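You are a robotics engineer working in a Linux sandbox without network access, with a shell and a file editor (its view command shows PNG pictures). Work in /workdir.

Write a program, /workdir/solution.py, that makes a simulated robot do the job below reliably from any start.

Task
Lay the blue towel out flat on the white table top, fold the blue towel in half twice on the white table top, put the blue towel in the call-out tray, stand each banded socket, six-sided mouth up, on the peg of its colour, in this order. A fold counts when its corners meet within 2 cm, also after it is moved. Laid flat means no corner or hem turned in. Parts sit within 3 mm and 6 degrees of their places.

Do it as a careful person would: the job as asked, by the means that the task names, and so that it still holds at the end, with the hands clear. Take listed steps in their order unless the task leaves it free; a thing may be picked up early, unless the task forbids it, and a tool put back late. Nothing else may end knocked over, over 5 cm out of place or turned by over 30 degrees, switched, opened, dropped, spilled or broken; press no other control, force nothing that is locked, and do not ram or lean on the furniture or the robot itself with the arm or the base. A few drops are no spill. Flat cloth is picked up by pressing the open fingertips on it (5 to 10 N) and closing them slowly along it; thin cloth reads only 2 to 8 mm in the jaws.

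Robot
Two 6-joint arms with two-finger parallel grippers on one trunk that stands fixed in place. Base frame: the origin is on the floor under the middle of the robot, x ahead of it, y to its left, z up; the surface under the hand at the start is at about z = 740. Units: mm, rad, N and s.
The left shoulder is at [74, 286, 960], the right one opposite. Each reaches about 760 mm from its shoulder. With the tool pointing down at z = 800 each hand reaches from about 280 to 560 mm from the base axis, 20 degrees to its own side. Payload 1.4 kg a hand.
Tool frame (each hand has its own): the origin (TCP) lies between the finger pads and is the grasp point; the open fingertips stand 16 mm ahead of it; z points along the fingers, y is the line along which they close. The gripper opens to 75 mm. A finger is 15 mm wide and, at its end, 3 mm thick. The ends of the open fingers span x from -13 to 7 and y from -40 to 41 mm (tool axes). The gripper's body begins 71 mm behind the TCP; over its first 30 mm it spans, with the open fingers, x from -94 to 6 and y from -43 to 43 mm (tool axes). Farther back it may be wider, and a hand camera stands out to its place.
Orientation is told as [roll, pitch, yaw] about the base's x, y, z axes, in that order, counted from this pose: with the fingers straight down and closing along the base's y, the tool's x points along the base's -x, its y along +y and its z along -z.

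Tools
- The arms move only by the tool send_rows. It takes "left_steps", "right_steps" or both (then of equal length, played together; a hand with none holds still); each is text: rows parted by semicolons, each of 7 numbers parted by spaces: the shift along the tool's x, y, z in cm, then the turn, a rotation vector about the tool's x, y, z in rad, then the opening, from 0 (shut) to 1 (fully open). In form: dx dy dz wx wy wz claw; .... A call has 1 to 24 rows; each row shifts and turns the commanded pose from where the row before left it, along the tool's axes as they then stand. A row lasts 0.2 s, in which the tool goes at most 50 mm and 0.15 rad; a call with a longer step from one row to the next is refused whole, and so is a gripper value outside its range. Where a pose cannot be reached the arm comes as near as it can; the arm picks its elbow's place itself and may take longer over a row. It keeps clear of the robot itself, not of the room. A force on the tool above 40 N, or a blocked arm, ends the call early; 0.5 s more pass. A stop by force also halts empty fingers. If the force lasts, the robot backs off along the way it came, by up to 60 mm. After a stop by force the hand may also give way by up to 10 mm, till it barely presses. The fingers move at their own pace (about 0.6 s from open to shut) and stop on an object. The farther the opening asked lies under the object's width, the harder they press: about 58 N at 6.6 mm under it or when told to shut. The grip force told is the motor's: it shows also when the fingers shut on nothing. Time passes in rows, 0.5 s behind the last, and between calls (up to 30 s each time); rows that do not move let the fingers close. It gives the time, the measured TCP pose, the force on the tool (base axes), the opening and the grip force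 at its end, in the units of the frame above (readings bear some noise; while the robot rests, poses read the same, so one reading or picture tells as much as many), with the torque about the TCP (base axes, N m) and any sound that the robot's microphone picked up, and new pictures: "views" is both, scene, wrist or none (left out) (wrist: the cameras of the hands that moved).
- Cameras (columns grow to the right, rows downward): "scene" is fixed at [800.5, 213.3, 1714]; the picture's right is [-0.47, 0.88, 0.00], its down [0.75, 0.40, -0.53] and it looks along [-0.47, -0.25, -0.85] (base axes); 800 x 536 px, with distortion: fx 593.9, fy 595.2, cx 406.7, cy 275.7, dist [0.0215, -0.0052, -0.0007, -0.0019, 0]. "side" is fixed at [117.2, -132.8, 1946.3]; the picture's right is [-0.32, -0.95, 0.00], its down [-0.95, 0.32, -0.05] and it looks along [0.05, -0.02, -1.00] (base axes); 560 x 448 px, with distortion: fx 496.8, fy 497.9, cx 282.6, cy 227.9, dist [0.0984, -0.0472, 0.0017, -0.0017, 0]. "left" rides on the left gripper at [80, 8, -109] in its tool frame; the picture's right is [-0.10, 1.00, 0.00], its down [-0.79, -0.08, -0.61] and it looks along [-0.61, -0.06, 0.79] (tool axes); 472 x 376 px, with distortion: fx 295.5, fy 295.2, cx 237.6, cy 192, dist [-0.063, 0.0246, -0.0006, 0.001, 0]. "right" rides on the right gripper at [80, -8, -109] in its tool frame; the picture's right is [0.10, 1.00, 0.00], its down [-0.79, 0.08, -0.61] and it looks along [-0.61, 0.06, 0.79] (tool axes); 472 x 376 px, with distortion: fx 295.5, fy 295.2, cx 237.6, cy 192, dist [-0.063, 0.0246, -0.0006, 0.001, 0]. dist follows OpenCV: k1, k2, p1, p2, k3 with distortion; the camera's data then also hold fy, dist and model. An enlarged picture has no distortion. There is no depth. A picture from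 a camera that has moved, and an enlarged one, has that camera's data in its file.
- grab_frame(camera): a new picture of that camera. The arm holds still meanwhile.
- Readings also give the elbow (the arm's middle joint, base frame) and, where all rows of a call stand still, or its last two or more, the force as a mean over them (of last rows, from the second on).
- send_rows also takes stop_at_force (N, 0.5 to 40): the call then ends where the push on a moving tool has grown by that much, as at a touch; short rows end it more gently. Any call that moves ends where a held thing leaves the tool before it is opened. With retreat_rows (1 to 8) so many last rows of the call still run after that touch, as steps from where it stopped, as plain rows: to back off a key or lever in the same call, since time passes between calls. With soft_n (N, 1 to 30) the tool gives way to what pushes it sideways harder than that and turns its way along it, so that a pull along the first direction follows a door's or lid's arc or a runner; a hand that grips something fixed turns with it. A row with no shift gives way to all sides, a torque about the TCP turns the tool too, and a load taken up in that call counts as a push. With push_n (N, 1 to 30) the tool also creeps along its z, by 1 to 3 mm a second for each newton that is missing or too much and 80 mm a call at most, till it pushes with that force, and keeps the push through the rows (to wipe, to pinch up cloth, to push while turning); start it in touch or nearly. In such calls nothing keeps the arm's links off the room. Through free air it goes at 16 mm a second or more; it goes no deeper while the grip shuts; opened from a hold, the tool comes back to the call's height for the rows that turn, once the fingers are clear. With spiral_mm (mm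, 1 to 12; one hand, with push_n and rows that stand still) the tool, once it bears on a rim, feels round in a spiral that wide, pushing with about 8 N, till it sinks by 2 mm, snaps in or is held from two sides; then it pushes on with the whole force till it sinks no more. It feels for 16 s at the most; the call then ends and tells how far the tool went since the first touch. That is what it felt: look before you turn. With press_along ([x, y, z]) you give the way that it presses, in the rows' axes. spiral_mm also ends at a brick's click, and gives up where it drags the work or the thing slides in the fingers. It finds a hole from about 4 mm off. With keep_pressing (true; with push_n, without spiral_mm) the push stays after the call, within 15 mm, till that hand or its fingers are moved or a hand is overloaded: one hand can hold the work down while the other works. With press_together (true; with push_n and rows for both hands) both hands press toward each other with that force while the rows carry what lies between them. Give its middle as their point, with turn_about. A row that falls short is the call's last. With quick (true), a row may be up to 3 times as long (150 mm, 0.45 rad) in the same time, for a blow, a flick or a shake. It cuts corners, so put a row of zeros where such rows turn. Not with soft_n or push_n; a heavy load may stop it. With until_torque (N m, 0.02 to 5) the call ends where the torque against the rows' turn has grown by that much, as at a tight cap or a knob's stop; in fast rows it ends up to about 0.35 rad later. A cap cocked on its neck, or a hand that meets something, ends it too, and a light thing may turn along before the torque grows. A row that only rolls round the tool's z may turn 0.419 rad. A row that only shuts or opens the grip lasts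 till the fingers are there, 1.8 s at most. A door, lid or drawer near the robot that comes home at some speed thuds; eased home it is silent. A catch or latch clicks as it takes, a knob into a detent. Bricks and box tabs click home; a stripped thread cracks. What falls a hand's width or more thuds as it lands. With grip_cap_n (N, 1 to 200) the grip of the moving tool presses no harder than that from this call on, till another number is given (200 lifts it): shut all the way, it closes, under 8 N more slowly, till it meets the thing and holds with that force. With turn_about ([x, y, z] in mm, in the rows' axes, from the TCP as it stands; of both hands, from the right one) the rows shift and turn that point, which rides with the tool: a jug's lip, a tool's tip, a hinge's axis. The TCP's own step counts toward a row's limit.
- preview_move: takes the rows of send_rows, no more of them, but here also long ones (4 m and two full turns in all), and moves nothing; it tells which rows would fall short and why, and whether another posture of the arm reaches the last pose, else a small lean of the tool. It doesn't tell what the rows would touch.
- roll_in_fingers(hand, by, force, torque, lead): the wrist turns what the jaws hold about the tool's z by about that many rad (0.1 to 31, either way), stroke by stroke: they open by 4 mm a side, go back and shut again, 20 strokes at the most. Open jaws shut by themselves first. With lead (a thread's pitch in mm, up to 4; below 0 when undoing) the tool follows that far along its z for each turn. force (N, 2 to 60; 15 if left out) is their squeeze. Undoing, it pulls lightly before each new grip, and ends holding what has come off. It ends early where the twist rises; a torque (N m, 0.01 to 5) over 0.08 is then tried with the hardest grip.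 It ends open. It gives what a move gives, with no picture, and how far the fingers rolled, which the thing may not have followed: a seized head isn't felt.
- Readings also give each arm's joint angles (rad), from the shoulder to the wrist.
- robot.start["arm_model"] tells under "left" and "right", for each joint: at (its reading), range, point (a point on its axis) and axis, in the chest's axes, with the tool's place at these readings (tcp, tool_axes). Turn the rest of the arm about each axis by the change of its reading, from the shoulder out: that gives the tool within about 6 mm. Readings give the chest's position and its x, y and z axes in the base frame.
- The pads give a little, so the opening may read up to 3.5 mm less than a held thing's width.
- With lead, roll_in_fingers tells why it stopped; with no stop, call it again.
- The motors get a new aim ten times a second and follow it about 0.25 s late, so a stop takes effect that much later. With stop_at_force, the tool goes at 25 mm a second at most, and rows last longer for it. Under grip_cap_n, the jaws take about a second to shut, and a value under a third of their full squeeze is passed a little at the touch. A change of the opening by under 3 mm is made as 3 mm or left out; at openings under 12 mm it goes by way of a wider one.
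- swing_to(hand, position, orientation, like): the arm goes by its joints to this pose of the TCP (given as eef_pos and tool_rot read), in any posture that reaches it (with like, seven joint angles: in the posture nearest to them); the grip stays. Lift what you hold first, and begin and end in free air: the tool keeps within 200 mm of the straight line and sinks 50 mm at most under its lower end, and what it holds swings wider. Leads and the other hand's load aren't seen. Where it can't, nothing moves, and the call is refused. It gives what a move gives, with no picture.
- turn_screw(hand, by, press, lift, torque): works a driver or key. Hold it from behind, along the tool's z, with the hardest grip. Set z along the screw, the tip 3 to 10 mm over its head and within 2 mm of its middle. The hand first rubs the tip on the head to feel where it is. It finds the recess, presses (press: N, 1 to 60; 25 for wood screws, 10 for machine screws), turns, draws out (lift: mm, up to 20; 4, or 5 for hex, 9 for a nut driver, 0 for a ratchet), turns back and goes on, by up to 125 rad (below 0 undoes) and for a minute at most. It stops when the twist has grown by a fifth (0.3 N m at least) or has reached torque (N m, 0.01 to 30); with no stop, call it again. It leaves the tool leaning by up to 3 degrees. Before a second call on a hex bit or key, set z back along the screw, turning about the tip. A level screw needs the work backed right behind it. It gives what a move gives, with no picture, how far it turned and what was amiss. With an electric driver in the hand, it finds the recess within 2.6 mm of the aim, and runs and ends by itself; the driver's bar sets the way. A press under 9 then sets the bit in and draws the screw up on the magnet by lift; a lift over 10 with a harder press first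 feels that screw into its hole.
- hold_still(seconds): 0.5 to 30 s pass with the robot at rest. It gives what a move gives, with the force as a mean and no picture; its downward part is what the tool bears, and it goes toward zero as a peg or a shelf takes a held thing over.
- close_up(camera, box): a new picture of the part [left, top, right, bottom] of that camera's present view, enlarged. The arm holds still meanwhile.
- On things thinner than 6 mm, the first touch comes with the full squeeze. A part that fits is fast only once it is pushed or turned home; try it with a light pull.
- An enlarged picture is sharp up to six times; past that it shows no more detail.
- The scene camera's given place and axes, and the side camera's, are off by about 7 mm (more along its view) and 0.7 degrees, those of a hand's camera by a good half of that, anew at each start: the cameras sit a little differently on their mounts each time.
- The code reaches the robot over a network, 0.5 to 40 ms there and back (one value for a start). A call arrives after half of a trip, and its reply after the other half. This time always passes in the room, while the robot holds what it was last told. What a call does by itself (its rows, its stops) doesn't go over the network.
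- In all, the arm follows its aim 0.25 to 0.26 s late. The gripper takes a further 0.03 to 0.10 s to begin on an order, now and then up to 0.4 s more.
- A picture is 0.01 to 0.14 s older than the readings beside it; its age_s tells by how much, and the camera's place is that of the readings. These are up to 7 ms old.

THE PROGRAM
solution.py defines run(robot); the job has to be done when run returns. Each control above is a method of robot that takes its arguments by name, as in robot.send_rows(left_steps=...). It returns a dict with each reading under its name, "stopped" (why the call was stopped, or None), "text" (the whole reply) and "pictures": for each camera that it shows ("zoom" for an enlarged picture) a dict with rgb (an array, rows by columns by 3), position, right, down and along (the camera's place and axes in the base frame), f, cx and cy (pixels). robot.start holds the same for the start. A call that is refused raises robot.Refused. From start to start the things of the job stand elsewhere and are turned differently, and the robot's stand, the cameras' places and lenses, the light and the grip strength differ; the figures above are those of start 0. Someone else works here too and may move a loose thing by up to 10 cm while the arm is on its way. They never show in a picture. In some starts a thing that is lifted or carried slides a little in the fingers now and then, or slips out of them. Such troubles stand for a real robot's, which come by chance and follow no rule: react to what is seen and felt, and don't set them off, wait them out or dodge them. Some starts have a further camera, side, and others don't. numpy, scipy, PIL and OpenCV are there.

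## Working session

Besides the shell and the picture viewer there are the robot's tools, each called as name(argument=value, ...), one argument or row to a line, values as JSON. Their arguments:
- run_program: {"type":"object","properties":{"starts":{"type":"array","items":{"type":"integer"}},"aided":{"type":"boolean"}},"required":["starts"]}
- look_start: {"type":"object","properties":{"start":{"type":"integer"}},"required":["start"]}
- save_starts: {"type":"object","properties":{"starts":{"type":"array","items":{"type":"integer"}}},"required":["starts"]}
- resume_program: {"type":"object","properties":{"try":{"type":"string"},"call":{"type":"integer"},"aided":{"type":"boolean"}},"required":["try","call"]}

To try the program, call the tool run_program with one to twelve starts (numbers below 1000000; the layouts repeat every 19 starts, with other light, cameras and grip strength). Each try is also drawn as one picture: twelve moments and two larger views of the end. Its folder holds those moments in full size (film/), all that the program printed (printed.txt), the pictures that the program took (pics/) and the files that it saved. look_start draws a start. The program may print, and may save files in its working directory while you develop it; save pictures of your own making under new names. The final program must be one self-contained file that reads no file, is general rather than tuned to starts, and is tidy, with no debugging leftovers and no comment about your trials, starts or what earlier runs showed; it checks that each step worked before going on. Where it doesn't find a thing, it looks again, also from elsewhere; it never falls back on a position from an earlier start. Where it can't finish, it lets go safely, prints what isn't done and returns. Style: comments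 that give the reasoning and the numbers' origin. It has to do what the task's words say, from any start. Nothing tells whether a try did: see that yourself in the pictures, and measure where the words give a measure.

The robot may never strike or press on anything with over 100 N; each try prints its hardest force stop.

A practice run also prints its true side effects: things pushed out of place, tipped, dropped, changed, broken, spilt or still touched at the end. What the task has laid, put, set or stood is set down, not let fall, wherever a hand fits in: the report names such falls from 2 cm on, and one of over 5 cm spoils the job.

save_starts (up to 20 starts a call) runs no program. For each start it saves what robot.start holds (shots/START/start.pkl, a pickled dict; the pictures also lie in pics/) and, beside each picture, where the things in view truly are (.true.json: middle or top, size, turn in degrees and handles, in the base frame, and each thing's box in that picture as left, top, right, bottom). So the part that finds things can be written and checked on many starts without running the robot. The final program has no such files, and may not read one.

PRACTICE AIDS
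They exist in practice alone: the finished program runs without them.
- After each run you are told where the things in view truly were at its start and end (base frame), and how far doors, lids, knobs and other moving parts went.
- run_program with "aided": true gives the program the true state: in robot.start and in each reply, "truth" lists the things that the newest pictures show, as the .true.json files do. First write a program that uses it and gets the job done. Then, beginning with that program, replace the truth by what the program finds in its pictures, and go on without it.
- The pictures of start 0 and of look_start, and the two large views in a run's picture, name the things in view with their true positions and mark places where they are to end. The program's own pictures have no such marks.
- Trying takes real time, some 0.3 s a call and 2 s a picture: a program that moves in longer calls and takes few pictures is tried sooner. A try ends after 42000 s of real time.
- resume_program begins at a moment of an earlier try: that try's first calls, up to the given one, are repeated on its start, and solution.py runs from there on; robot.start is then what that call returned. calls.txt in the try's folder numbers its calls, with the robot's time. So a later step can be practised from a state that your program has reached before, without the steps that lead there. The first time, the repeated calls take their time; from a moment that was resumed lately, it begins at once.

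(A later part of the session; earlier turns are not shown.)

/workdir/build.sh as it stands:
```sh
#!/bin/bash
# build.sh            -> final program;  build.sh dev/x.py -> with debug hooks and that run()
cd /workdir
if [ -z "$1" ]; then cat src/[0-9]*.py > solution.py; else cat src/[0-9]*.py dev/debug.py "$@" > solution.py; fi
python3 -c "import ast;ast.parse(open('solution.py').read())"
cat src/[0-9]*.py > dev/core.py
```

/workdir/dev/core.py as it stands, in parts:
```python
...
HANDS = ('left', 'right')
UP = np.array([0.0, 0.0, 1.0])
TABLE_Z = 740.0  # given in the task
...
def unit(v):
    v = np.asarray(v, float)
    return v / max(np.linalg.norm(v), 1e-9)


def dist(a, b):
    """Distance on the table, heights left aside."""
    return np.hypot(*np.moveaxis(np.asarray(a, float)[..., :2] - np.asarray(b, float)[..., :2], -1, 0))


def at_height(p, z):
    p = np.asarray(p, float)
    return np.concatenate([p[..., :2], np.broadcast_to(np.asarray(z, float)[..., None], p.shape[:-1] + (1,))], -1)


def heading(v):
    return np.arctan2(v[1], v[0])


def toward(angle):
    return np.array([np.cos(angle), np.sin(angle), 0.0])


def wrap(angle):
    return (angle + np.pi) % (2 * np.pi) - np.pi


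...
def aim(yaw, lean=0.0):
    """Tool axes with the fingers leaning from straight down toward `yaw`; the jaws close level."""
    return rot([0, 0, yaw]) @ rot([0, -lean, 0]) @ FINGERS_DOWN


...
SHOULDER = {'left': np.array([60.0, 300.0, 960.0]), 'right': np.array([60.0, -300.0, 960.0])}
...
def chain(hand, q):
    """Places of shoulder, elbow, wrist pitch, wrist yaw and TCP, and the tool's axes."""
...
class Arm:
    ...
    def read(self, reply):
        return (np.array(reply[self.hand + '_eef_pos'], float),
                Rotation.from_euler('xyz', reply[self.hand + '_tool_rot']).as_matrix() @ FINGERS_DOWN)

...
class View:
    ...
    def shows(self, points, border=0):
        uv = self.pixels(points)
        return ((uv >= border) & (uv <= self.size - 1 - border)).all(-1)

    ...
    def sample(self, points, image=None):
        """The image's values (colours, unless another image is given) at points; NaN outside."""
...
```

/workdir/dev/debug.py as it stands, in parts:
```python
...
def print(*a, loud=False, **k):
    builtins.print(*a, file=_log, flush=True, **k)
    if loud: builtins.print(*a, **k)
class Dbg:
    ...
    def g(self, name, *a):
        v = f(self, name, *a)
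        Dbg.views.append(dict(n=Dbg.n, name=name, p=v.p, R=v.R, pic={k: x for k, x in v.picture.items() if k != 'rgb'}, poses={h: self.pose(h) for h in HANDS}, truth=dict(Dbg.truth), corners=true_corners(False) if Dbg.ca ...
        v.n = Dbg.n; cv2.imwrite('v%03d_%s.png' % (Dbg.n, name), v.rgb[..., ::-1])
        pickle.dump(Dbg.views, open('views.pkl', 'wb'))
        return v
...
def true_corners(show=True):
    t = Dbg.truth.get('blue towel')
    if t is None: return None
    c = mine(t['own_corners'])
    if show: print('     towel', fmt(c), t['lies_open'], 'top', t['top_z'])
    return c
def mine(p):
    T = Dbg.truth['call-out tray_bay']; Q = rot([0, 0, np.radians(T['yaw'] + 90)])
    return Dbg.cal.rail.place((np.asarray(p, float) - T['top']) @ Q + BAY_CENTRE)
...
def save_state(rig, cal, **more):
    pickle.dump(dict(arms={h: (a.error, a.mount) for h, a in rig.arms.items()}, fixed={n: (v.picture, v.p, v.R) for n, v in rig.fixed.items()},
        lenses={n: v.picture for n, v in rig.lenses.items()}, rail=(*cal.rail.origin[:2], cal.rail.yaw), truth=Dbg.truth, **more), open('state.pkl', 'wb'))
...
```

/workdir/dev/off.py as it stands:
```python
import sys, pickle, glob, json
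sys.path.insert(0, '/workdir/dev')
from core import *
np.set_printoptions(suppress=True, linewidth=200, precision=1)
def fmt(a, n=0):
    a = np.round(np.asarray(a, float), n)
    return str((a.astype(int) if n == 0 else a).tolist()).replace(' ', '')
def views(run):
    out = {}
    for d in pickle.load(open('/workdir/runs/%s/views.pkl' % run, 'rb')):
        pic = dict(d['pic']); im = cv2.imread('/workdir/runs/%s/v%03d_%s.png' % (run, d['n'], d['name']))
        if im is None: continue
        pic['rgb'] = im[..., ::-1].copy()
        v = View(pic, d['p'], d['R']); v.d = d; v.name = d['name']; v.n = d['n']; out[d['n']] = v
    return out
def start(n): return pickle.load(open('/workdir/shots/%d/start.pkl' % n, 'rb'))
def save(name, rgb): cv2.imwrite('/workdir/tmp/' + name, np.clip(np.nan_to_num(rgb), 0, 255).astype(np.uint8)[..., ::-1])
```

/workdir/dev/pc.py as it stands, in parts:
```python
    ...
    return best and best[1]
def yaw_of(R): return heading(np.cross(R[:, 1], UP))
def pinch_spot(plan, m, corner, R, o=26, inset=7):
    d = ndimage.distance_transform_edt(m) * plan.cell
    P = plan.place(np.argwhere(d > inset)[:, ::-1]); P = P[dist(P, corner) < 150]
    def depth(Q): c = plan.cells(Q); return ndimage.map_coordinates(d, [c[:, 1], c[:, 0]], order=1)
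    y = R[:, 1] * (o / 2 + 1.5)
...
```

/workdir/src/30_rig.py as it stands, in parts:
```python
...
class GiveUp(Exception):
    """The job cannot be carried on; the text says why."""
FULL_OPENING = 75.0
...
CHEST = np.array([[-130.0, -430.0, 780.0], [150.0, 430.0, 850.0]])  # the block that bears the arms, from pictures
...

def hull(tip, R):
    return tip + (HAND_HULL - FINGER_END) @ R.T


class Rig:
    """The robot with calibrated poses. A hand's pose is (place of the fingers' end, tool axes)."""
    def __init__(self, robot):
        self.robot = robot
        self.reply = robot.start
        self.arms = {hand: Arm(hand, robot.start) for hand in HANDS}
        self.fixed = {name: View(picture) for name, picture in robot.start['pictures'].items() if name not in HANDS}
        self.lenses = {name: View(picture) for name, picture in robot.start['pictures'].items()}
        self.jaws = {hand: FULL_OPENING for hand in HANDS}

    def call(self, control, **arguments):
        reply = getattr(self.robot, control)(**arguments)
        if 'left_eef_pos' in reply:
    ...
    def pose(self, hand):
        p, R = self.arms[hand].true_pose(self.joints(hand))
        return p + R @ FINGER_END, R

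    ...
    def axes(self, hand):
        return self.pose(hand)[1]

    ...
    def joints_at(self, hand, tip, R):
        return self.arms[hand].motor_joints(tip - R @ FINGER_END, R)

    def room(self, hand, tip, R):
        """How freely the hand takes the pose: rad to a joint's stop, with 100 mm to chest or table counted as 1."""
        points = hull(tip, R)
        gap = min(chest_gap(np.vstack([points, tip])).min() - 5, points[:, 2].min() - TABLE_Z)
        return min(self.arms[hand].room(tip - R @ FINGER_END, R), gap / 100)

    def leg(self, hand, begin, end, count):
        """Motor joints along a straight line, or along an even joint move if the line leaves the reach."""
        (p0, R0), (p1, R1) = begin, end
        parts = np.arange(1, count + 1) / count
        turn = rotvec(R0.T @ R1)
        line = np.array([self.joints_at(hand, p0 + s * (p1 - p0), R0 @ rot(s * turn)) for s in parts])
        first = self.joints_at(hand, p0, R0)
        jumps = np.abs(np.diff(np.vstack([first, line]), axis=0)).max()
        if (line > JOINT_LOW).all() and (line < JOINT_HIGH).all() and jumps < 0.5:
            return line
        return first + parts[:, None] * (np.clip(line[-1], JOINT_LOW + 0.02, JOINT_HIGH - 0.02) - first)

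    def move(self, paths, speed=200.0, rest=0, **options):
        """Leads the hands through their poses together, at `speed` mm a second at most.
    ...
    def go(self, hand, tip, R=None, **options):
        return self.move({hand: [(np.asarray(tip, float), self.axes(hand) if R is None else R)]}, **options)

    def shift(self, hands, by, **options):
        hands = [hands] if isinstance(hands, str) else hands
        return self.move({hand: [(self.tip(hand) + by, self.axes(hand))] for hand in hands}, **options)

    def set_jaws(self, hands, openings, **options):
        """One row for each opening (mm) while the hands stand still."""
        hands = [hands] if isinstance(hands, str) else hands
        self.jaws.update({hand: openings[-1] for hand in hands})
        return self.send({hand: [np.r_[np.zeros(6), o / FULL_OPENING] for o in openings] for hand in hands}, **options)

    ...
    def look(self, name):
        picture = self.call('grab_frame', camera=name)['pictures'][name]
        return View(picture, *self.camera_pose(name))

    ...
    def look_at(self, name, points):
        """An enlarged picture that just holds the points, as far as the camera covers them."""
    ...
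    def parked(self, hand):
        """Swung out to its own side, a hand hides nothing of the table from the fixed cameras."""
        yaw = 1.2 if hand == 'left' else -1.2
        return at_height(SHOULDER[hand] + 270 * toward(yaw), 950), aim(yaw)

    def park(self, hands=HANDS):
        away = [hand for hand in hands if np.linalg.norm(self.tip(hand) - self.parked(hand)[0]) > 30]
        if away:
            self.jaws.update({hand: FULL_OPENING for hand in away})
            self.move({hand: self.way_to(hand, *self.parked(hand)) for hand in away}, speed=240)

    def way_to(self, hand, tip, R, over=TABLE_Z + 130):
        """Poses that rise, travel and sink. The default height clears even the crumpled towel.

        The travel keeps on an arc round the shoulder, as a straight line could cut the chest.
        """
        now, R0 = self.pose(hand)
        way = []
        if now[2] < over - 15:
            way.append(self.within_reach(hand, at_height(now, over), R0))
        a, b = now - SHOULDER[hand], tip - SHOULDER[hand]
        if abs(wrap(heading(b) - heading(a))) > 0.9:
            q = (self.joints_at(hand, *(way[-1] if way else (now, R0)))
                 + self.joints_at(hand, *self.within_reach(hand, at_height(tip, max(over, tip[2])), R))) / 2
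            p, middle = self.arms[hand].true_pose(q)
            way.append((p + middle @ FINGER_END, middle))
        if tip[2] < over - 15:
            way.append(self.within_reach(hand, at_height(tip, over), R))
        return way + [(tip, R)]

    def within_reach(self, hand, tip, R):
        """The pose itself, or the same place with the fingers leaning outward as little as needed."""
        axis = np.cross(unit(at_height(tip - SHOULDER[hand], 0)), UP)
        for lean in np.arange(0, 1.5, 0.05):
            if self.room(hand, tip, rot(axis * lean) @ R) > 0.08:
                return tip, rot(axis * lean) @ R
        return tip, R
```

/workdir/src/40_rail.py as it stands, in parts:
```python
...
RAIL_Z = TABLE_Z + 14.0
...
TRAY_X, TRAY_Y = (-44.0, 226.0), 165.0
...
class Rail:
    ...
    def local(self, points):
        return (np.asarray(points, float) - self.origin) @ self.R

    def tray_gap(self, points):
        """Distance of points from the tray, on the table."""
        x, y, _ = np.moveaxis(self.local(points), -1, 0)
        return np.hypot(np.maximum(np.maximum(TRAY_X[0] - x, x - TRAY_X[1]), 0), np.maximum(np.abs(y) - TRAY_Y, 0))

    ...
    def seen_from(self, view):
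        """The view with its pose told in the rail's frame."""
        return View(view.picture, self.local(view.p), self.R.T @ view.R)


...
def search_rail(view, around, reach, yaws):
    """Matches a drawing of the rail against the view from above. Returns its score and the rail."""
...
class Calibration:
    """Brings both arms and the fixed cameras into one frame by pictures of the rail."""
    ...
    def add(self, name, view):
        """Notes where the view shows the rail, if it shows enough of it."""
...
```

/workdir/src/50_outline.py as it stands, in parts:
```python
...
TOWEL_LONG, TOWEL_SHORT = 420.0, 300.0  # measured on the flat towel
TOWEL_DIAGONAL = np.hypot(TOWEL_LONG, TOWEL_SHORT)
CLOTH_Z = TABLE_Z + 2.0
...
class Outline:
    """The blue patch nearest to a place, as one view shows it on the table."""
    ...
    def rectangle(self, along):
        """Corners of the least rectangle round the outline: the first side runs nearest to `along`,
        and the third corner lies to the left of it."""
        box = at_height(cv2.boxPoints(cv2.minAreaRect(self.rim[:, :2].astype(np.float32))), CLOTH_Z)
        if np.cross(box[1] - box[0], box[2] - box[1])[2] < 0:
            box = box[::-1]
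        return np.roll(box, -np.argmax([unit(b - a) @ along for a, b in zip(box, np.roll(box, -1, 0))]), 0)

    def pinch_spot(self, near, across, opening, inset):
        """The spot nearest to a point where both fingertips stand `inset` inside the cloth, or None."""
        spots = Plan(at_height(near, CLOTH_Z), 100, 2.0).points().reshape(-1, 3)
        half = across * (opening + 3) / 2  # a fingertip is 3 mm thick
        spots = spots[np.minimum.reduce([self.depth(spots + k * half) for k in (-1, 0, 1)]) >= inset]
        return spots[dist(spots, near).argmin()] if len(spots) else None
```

View /workdir/tmp/a.png

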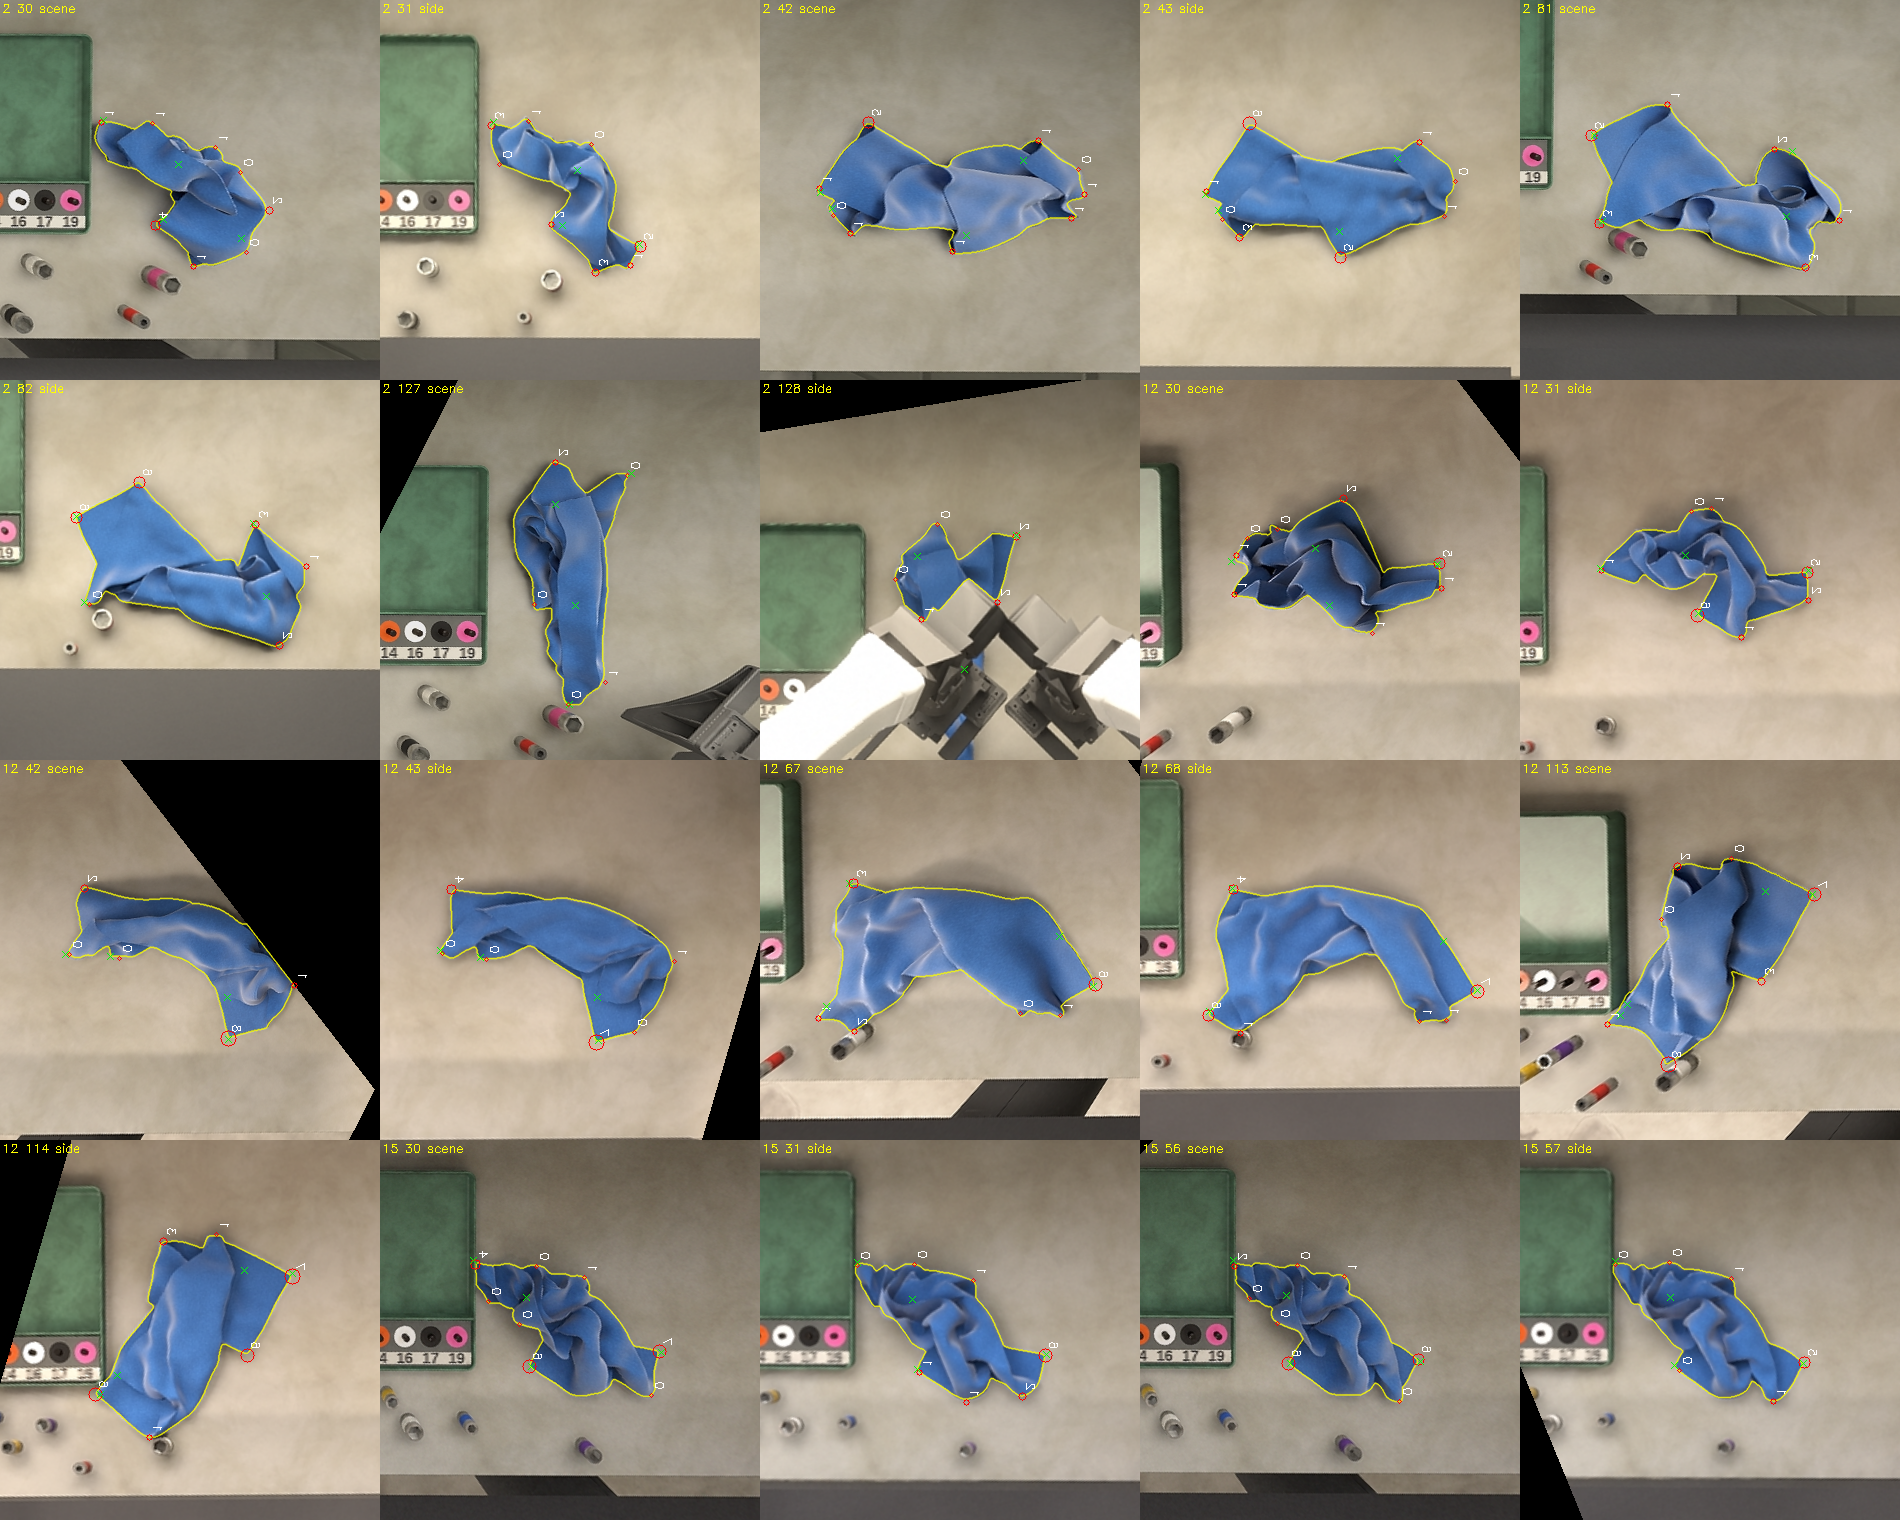

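```bash
cd /workdir && python3 - <<'EOF'
p='/workdir/src/30_rig.py'; s=open(p).read()
s=s.replace('''        self.jaws = {hand: FULL_OPENING for hand in HANDS}

''','''        self.jaws = {hand: FULL_OPENING for hand in HANDS}
        self.ground = lambda points: TABLE_Z  # height of what stands under the points, once that is known

''')
s=s.replace("points[:, 2].min() - TABLE_Z)","(points[:, 2] - self.ground(points)).min())")
s=s.replace('''    def leg(self, hand''','''    def body(self, hand, tip, R):
        """Points all along the arm and round the hand."""
        points, _ = chain(hand, self.joints_at(hand, tip, R))
        return np.vstack([np.linspace(a, b, 5) for a, b in zip(points, points[1:])] + [hull(tip, R)])

    def arms_apart(self, poses):
        left, right = (self.body(hand, *poses[hand]) for hand in HANDS)
        return np.linalg.norm(left[:, None] - right, axis=-1).min() > 85

    def leg(self, hand''')
s=s.replace("yaw = 1.2 if hand == 'left' else -1.2\n        return at_height(SHOULDER[hand] + 270 * toward(yaw), 950), aim(yaw)","yaw = 1.6 if hand == 'left' else -1.6\n        return at_height(SHOULDER[hand] + 260 * toward(yaw), 950), aim(yaw)")
old=s[s.index("    def park(self"):s.index("    def way_to(")]
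s=s.replace(old,'''    def park(self, hands=HANDS):
        """Parks the hands together, and one by one if they stop each other."""
        for group in [hands] + [[hand] for hand in hands] * 2:
            away = [hand for hand in group if np.linalg.norm(self.tip(hand) - self.parked(hand)[0]) > 30]
            if away:
                self.jaws.update({hand: FULL_OPENING for hand in away})
                self.move({hand: self.way_to(hand, *self.parked(hand)) for hand in away}, speed=240)

''')
s=s.replace('''        return tip, R
''','''        return tip, R

    def carry_poses(self, hand, points, yaw):
        """Poses through the points with one yaw, as near to the wanted one as the arm allows."""
        best = (-np.inf, None)
        for turn in sorted(np.arange(-3.0, 3.1, 0.2), key=abs):
            poses = [self.within_reach(hand, point, aim(yaw + turn)) for point in points]
            best = max(best, (min(self.room(hand, *pose) for pose in poses), poses), key=lambda choice: choice[0])
            if best[0] > 0.05:
                break
        return best[1]

    def least_lean(self, hand, tip, yaw, rise=40.0):
        """The least lean with which level jaws reach the point and the air over it, or None."""
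        for lean in list(np.arange(0, 0.85, 0.05)) + [-0.1, -0.2, -0.3]:
            if all(self.room(hand, tip + UP * up, aim(yaw, lean)) > 0.06 for up in (0, rise)):
                return lean
        return None
''')
s=s.replace('''def hull(tip, R):''','''def yaw_of(R):
    return heading(np.cross(R[:, 1], UP))


def hull(tip, R):''')
open(p,'w').write(s)
EOF
cat > src/45_table.py <<'EOF'


# ----------------------------------------------------------------------------------------------
# The room on the table
# ----------------------------------------------------------------------------------------------

class TableEdge:
    """The table's front edge: the one long line before the tray that all views put in the same place."""

    def __init__(self, rail, views):
        """`views` have their poses in the rail's frame."""
        across, along = np.arange(-380.0, -65), np.arange(-420.0, 200, 8)
        best = (-1.0, 0.0, 0.0)
        for slant in np.arange(-0.2, 0.201, 0.01):  # the tray may stand some 10 degrees askew
            points = at_height(np.stack(np.broadcast_arrays(across + slant * along[:, None], along[:, None]), -1), TABLE_Z - RAIL_Z)
            votes = 0
            for view in views:
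                light = np.log(20 + view.sample(points).mean(-1))
                slope = np.abs(ndimage.gaussian_filter1d(light, 1.5, order=1, axis=1))
                line = np.nan_to_num(np.minimum(slope, 0.015)).mean(0)
                votes = votes + ndimage.maximum_filter1d(line - ndimage.median_filter(line, 31), 5)
            best = max(best, (votes.max(), across[votes.argmax()], slant))
        self.point = rail.place([best[1], 0, 0])
        self.inward = rail.R @ unit([1, -best[2], 0])

    def depth(self, points):
        return (np.asarray(points, float) - self.point) @ self.inward


class Lane:
    """Where the towel is laid out: from its near left corner, `out` runs away from the robot and
    `side` to the right. The left hand holds the left end, the right hand the right end."""

    def __init__(self, rail, edge, sockets):
        x, y, yaw = (a.reshape(-1, 1) for a in np.meshgrid(np.arange(195.0, 400, 10), np.arange(-450.0, 450, 10),
                                                           np.arange(-0.6, 0.61, 0.05)))
        origin = np.c_[x, y, 0 * x + CLOTH_Z]
        out, side = np.c_[np.cos(yaw), np.sin(yaw), 0 * x], np.c_[np.sin(yaw), -np.cos(yaw), 0 * x]
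        near_left, far_left = origin, origin + TOWEL_SHORT * out
        near_right, far_right = near_left + TOWEL_DIAGONAL * side, far_left + TOWEL_DIAGONAL * side
        corners = np.array([near_left, far_left, near_right, far_right])
        beside = np.abs(rail.local(corners)[..., 1]).min(0) - TRAY_Y
        one_side = np.ptp(np.sign(rail.local(corners)[..., 1]), axis=0) == 0
        # 45 mm before the chest leaves room for the gripper's body over the near hem.
        fits = one_side & (beside > 35) & (edge.depth(corners).min(0) > 30) & (corners[..., 0].min(0) >= CHEST[1, 0] + 45)
        # The near corners are pinched, which takes 100 mm more of the reach than letting go does.
        strain = np.max([dist(near_left, SHOULDER['left']) + 100, dist(far_left, SHOULDER['left']),
                         dist(near_right, SHOULDER['right']) + 60, dist(far_right, SHOULDER['right'])], 0)
        cost = np.maximum(strain, 560) + 0.1 * strain + 60 * np.abs(yaw[:, 0]) + 1e4 * ~fits
        for socket in sockets:  # one that stands in the way has to be moved first
            cost = cost + 15 * (self.gap_of(socket - origin, out, side) < SOCKET_BERTH)
        best = cost.argmin()
        if not fits[best]:
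            raise GiveUp('there is no room on the table to lay the towel out')
        self.origin, self.out, self.side = origin[best], out[best], side[best]

    @staticmethod
    def gap_of(offset, out, side):
        u, v = (offset * out).sum(-1), (offset * side).sum(-1)
        return np.hypot(u - np.clip(u, 0, TOWEL_SHORT), v - np.clip(v, 0, TOWEL_DIAGONAL))

    def gap(self, points):
        return self.gap_of(points - self.origin, self.out, self.side)

    def place(self, out, side, height=0.0):
        return self.origin + out * self.out + side * self.side + height * UP


SOCKET_BERTH = 65.0  # between a socket's middle and the cloth, as the hanging towel swings and flares
EOF
cat > src/60_towel.py <<'EOF'


# ----------------------------------------------------------------------------------------------
# Handling the towel
# ----------------------------------------------------------------------------------------------

PINCH_OPENING = 48.0  # the towel is stiff: between fingers much closer than 40 mm it does not buckle up
PINCH_FORCE = 7.0     # the task asks for 5 to 10 N
INSET = 8.0           # of the fingertips from the outline
CREST = INSET + (PINCH_OPENING + 3) / 2  # from the hem to the crest of the ridge that a pinch raises
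HELD = CREST + PINCH_OPENING / 2         # from the hem to where the cloth leaves the fingers
SET_DOWN = 10.0       # height of the fingers' ends over the cloth's bed when they let go


class Towel:
    def __init__(self, shop):
        self.shop, self.rig = shop, shop.rig
        self.middle = shop.lane.place(TOWEL_SHORT / 2, 100)
        self.random = np.random.default_rng(0)
        self.left_at, self.span = [], 0.0  # where the hands last let go, and how far apart they had come

    # ---- looking ----

    def survey(self):
        """The towel's outlines in the fixed cameras, the one seen most from above first."""
        rig, shop = self.rig, self.shop
        rig.park()
        for half in (340, 520):
            square = [self.middle + (x, y, 0) for x in (-half, half) for y in (-half, half)]
            views = [rig.look_at(name, square) for name in rig.fixed]
            outlines = [o for o in (Outline(view, self.middle, half + 100, shop.rail.covers) for view in views) if o.found]
            whole = [o for o in outlines if self.in_full_view(o)]
            if whole:
                break
        outlines = sorted(whole or outlines, key=lambda o: -unit(o.view.p - o.middle)[2])
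        if not outlines:
            raise GiveUp('the towel was not found')
        self.middle = outlines[0].middle
        return outlines

    def in_full_view(self, outline):
        arms = np.vstack([self.rig.body(hand, *self.rig.pose(hand)) for hand in HANDS])
        view, rim = outline.view, outline.rim[::10]
        sights = (rim - view.p) / np.linalg.norm(rim - view.p, axis=1, keepdims=True)
        return view.shows(rim, 3).all() and np.linalg.norm(np.cross(sights[:, None], arms - view.p), axis=-1).min() > 40

    # ---- pinching ----

    def holds(self, hand):
        return self.rig.jaws[hand] == 0 and self.rig.opening(hand) > 0.7  # empty jaws read 0, cloth 1.3 mm or more

    def plan_pinch(self, outline, hand, corner, yaw, inset=INSET):
        """Cost, spot and tool axes of the best pinch at a corner, or None if it is out of reach.

        The ridge should run along `yaw`, where the cloth will be pulled taut; it then leaves no pleat.
        """
        best = None
        for turn in (0, 0.25, -0.25, 0.5, -0.5, 0.8, -0.8, 1.2, -1.2, 1.57):
            across = toward(yaw + turn + np.pi / 2)
            spot = outline.pinch_spot(corner, across, PINCH_OPENING, inset, self.shop.free_for_fingers)
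            for flip in (0, np.pi) if spot is not None else ():
                cost = dist(spot, corner) + 40 * abs(turn) + 8 * flip
                lean = None if best and cost >= best[0] else self.rig.least_lean(hand, spot, yaw + turn + flip)
                if lean is not None and (best is None or cost + 25 * abs(lean) < best[0]):
                    best = cost + 25 * abs(lean), spot, aim(yaw + turn + flip, lean)
        return best

    def pinch(self, hand, corner, spot, R):
        """Takes the cloth at a corner. The hand's own camera settles the last millimetres."""
        rig = self.rig
        for opening, inset in ((PINCH_OPENING, INSET), (PINCH_OPENING + 8, INSET + 5)):
            rig.jaws[hand] = FULL_OPENING
            over = at_height(spot, TABLE_Z + 65)
            rig.move({hand: rig.way_to(hand, *rig.within_reach(hand, over, R))}, speed=240, rest=1)
            near = Outline(rig.look(hand), spot, 130, self.shop.rail.covers, least_area=1200)
            exact = near.pinch_spot(corner, R[:, 1], opening, inset, self.shop.free_for_fingers) if near.found else None
            if exact is None or dist(exact, spot) > 30:
                return False  # the towel no longer lies as it was seen
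            if self.close_on(hand, exact, R, opening):
                return True
        return False

    def close_on(self, hand, spot, R, opening, bed=TABLE_Z):
        rig = self.rig
        rig.jaws[hand] = opening
        rig.go(hand, at_height(spot, bed + 8), R, speed=120)
        press = dict(push_n=PINCH_FORCE, press_along=(R.T @ -UP).tolist())
        rig.set_jaws(hand, [opening] * 9, **press)
        rig.set_jaws(hand, list(np.linspace(opening, 0, 10)[1:]), **press)
        rig.set_jaws(hand, [0, 0], **press)
        self.carry({hand: [(at_height(rig.tip(hand), bed + 22), R)]}, speed=100)
        return self.holds(hand)

    def carry(self, paths, **options):
        """Moves hands that hold cloth. Tells whether they all still do."""
        while self.rig.move(paths, **options)['stopped'] and all(map(self.holds, paths)):
            # A ridge that settles in the jaws can pass for a loss and end the call; go on from there.
            passed = min(np.linalg.norm([pose[0] - self.rig.tip(hand) for pose in path], axis=1).argmin() for hand, path in paths.items())
            if 'left the tool' not in self.rig.reply['stopped']:
                break
            paths = {hand: path[passed:] for hand, path in paths.items()}
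        return all(map(self.holds, paths))

    def let_go(self, hands, along=np.zeros(3)):
        """Opens the fingers. Moving by half the opening meanwhile keeps the trailing finger at rest."""
        rig = self.rig
        rig.jaws.update({hand: PINCH_OPENING for hand in hands})
        rig.shift(hands, along * PINCH_OPENING / 2, speed=60, rest=2)
        rig.shift(hands, UP * 45, speed=120)

    def put_down(self):
        """Lowers whatever is still held to the lane, so that nothing falls."""
        hands = [hand for hand in HANDS if self.holds(hand)]
        self.rig.park([hand for hand in HANDS if hand not in hands])
        for hand in hands:
            tip, lane = self.rig.tip(hand), self.shop.lane
            if tip[2] > TABLE_Z + 60:
                side = np.clip((tip - lane.origin) @ lane.side, 40, TOWEL_LONG)
                tip = lane.place(HELD, side)
            self.carry({hand: self.rig.carry_poses(hand, [at_height(tip, CLOTH_Z + SET_DOWN)], yaw_of(self.rig.axes(hand)))}, speed=140)
            self.let_go([hand])

    # ---- laying out ----

    def lay_out(self):
        """Hangs the towel from two corners and draws it onto the table, till it lies flat.

        Each round bares the corners that hung lowest, so the next one finds a better pair.
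        """
        for _ in range(14):
            outlines = self.survey()
            if self.lies_flat(outlines):
                return outlines
            self.spread(outlines)
        raise GiveUp('the towel would not lie flat')

    def lies_flat(self, outlines):
        box = outlines[0].rectangle(-self.shop.lane.side)
        long, short = dist(box[0], box[1]), dist(box[1], box[2])
        blunt = dist(box[:, None], outlines[0].rim).min(1)
        print('flat? %.0f x %.0f area %.3f blunt %s' % (long, short, outlines[0].area / TOWEL_LONG / TOWEL_SHORT, fmt(blunt)))
        return outlines[0].area > 0.96 * TOWEL_LONG * TOWEL_SHORT and blunt.max() < 14 and long > short

    def likely_corners(self, outlines):
        """The first outline's corners. One that lies on the table is in the same place in all views."""
        corners = outlines[0].corners()
        for other in outlines[1:]:
            seconds = other.corners()
            for corner in corners:
                same = [c.trust for c in seconds if dist(c.point, corner.point) < 12]
                corner.trust = (corner.trust + max(same, default=0.0)) / 2
        return corners

    def pair_worth(self, a, b):
        """How likely the towel comes flatter when hung from these two corners."""
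        apart, line = dist(a.point, b.point), unit(b.point - a.point)
        worth = (0.15 + a.trust) * (0.15 + b.trust) * min(apart / TOWEL_LONG, 1) ** 2
        # The hem of a true corner points at its neighbour.
        aimed = max(a.trust * max(side @ line for side in a.sides) ** 8, b.trust * max(-side @ line for side in b.sides) ** 8)
        worth *= 1 + 3 * aimed if apart < TOWEL_LONG + 25 else 0.5
        again = [any(dist(c.point, place) < 70 for place in self.left_at) for c in (a, b)]
        if abs(self.span - TOWEL_LONG) > 45:  # what was held last was no long hem
            worth *= (0.5, 1.0, 0.1)[sum(again)]
        return worth * self.random.uniform(0.85, 1.15)

    def spread(self, outlines):
        rig, outline = self.rig, outlines[0]
        corners = self.likely_corners(outlines)
        pairs = [(self.pair_worth(a, b), a, b) for a in corners for b in corners
                 if dist(a.point, b.point) > 150 and unit(b.point - a.point) @ unit(self.shop.lane.side + 0.6 * self.shop.lane.out) > 0]
        for worth, a, b in sorted(pairs, key=lambda pair: -pair[0]):
            yaw = heading(b.point - a.point)
            grips = {hand: self.plan_pinch(outline, hand, c.point, yaw) for hand, c in zip(HANDS, (a, b))}
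            print('pair %.3f' % worth, fmt(a.point[:2]), '%.2f' % a.trust, fmt(b.point[:2]), '%.2f' % b.trust, [g and '%.0f' % g[0] for g in grips.values()])
            if grips['left'] is None:
                if self.bring_over(outline, a):
                    return
            elif grips['right'] and rig.arms_apart({hand: grip[1:] for hand, grip in grips.items()}):
                if not (all(self.pinch(hand, c.point, *grips[hand][1:]) for hand, c in zip(HANDS, (a, b))) and self.hang_and_lay()):
                    self.put_down()
                return
        self.bring_over(outline, max(corners, key=lambda c: c.trust))

    def bring_over(self, outline, corner):
        """The right hand draws a corner to where the left hand can take it."""
        goal = self.shop.lane.place(110, 40, SET_DOWN)
        grip = self.plan_pinch(outline, 'right', corner.point, heading(corner.point - goal))
        if grip is None:
            return False
        if self.pinch('right', corner.point, *grip[1:]):
            way = [self.rig.tip('right') + UP * 50, goal + UP * 60, goal]
            self.carry({'right': self.rig.carry_poses('right', way, yaw_of(grip[2]))}, speed=140)
            self.put_down()
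        self.left_at, self.span = [], 0.0
        return True

    def stretch(self):
        """The right hand creeps away till the cloth is taut. The push is told beyond the joints'
        friction, which would set off a stop by force at once."""
        rig, span = self.rig, 0.0
        while all(map(self.holds, HANDS)):
            line = rig.tip('right') - rig.tip('left')
            if np.linalg.norm(line) < span + 20 or np.linalg.norm(line) > TOWEL_DIAGONAL:
                return np.linalg.norm(line)
            span = np.linalg.norm(line)
            rig.set_jaws('right', [0] * 16, push_n=4.0, press_along=(rig.axes('right').T @ unit(line)).tolist())
        return None

    def hang_and_lay(self):
        rig, lane = self.rig, self.shop.lane
        line = rig.tip('right') - rig.tip('left')
        yaws = {hand: yaw_of(rig.axes(hand)) + wrap(heading(lane.side) - heading(line)) for hand in HANDS}

        def poses(span, way):
            return {hand: rig.carry_poses(hand, [lane.place(out, 15 + side, up) for out, up in way], yaws[hand])
                    for hand, side in zip(HANDS, (0, span))}

        far, high = TOWEL_SHORT + 20, 330.0
        hung = poses(np.linalg.norm(line) - 10, [(far, high), (HELD, SET_DOWN)])
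        if not self.carry({hand: [rig.within_reach(hand, at_height(rig.tip(hand), TABLE_Z + 190), rig.axes(hand)), hung[hand][0]]
                           for hand in HANDS}, speed=170):
            return False
        span = self.stretch()
        if span is None:
            return False
        self.span = span + 2 * INSET
        print('span %.0f' % self.span); true_corners()
        # The lower hem has to touch before the hands draw back, or the towel ends in a pleat.
        drop = min(TOWEL_LONG * TOWEL_SHORT / max(self.span, TOWEL_LONG * 0.9) - HELD + 10, high)
        way = [(far, drop + 25)] + list(np.linspace((far - 25, drop - 15), (HELD + 20, SET_DOWN + 15), 4)) + [(HELD, SET_DOWN)]
        if not self.carry(poses(span - 6, way), speed=130):
            return False
        self.left_at = [rig.tip(hand) for hand in HANDS]
        self.let_go(HANDS, -lane.out)
        self.middle = lane.place(TOWEL_SHORT / 2, span / 2)
        return True
EOF
python3 - <<'EOF'
p='/workdir/src/50_outline.py'; s=open(p).read()
s=s.replace("def pinch_spot(self, near, across, opening, inset):","def pinch_spot(self, near, across, opening, inset, free):")
s=s.replace("        return spots[dist(spots, near).argmin()]","        spots = spots[free(spots - half) & free(spots + half)]\n        return spots[dist(spots, near).argmin()]")
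open(p,'w').write(s)
EOF
cat > src/80_job.py <<'EOF'


# ----------------------------------------------------------------------------------------------
# The job
# ----------------------------------------------------------------------------------------------

class Shop:
    """What is known of the workplace: the tray, the table's edge, the sockets and the towel's lane."""

    def __init__(self, rig, calibration):
        self.rig, self.rail = rig, calibration.rail
        self.edge = TableEdge(self.rail, [fitted for name, _, fitted, _ in calibration.sightings if name in HANDS]
                              + [self.rail.seen_from(view) for view in rig.fixed.values()])
        self.sockets = {}
        self.lane = None
        rig.ground = self.ground

    def gap(self, points):
        """Distance on the table to the tray or the nearest socket's side."""
        gaps = [self.rail.tray_gap(points)] + [dist(points, place) - 14 for place in self.sockets.values()]
        return np.min(gaps, 0)

    def ground(self, points):
        return TABLE_Z + 31.0 * (self.gap(points) < 25)  # sockets are 30 mm high, the tray 28

    def free_for_fingers(self, points):
        return (self.gap(points) > 20) & (self.edge.depth(points) > 8)
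EOF
cat > dev/p11.py <<'EOF'
def true_sockets(): return {k.split()[0]: mine(t['centre']) for k, t in Dbg.truth.items() if 'socket' in k}
_sv = Towel.survey
def _dsv(self):
    o = _sv(self); print('survey at', Dbg.n, len(o)); true_corners(); return o
Towel.survey = _dsv
def run(robot):
    rig = Rig(robot); cal = Calibration(rig); Dbg.verbose = False
    cal.run(); shop = Shop(rig, cal); shop.sockets = true_sockets()
    shop.lane = Lane(shop.rail, shop.edge, shop.sockets.values())
    save_state(rig, cal, edge=vars(shop.edge), lane=vars(shop.lane), sockets=shop.sockets); print('calibrated at', Dbg.n)
    print('edge', fmt(shop.rail.local(shop.edge.point)), fmt(shop.rail.R.T @ shop.edge.inward, 2), 'lane', fmt(shop.lane.origin), fmt(shop.lane.out, 2))
    Dbg.verbose = True
    t = Towel(shop)
    for k in range(4):
        o = t.survey()
        if t.lies_flat(o): break
        t.spread(o)
    else: t.lies_flat(t.survey())
EOF
./build.sh dev/pc0.py 2>/dev/null; ./build.sh dev/p11.py
cat > dev/t9.py <<'EOF'
from off import *
import time
class R0:
    fixed={}
    def joints(s,n): return None
for run in ('010_start11','009_start7','009_start1','008_start5','008_start8'):
    try: V=views(run)
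    except Exception as e: print(run,e); continue
    sc,rail=search_rail(V[2],[450,0,0],700,np.radians(np.arange(-180,180,5)))
    _,rail=search_rail(V[2],rail.origin,30,rail.yaw+np.radians(np.arange(-4,5)))
    cal=Calibration(R0()); cal.rail=rail
    for n,v in V.items():
        if 2<n<30 and v.name in HANDS: cal.add(v.name,v)
    t=time.time()
    e=TableEdge(rail,[s[2] for s in cal.sightings]+[rail.seen_from(V[2])]); t1=time.time()
    l=Lane(rail,e,[])
    print(run,fmt(rail.local(e.point)),fmt(rail.R.T@e.inward,2),'lane',fmt(l.origin),'%.0f'%np.degrees(heading(l.out)),'%.1f %.1f'%(t1-t,time.time()-t1))
EOF
cd dev; python3 t9.py
```

```text
010_start11 [-194,0,0] [1.0,-0.0,0.0] lane [195,170,742] 0 1.1 0.0
009_start7 [-196,0,0] [1.0,-0.0,0.0] lane [195,-180,742] 3 1.2 0.0
009_start1 [-194,0,0] [1.0,-0.0,0.0] lane [195,-130,742] 0 1.1 0.0
008_start5 [-70,0,0] [1.0,0.01,0.0] lane [275,-320,742] 9 0.9 0.0
008_start8 [-195,0,0] [1.0,0.01,0.0] lane [195,-120,742] 3 1.0 0.0
```

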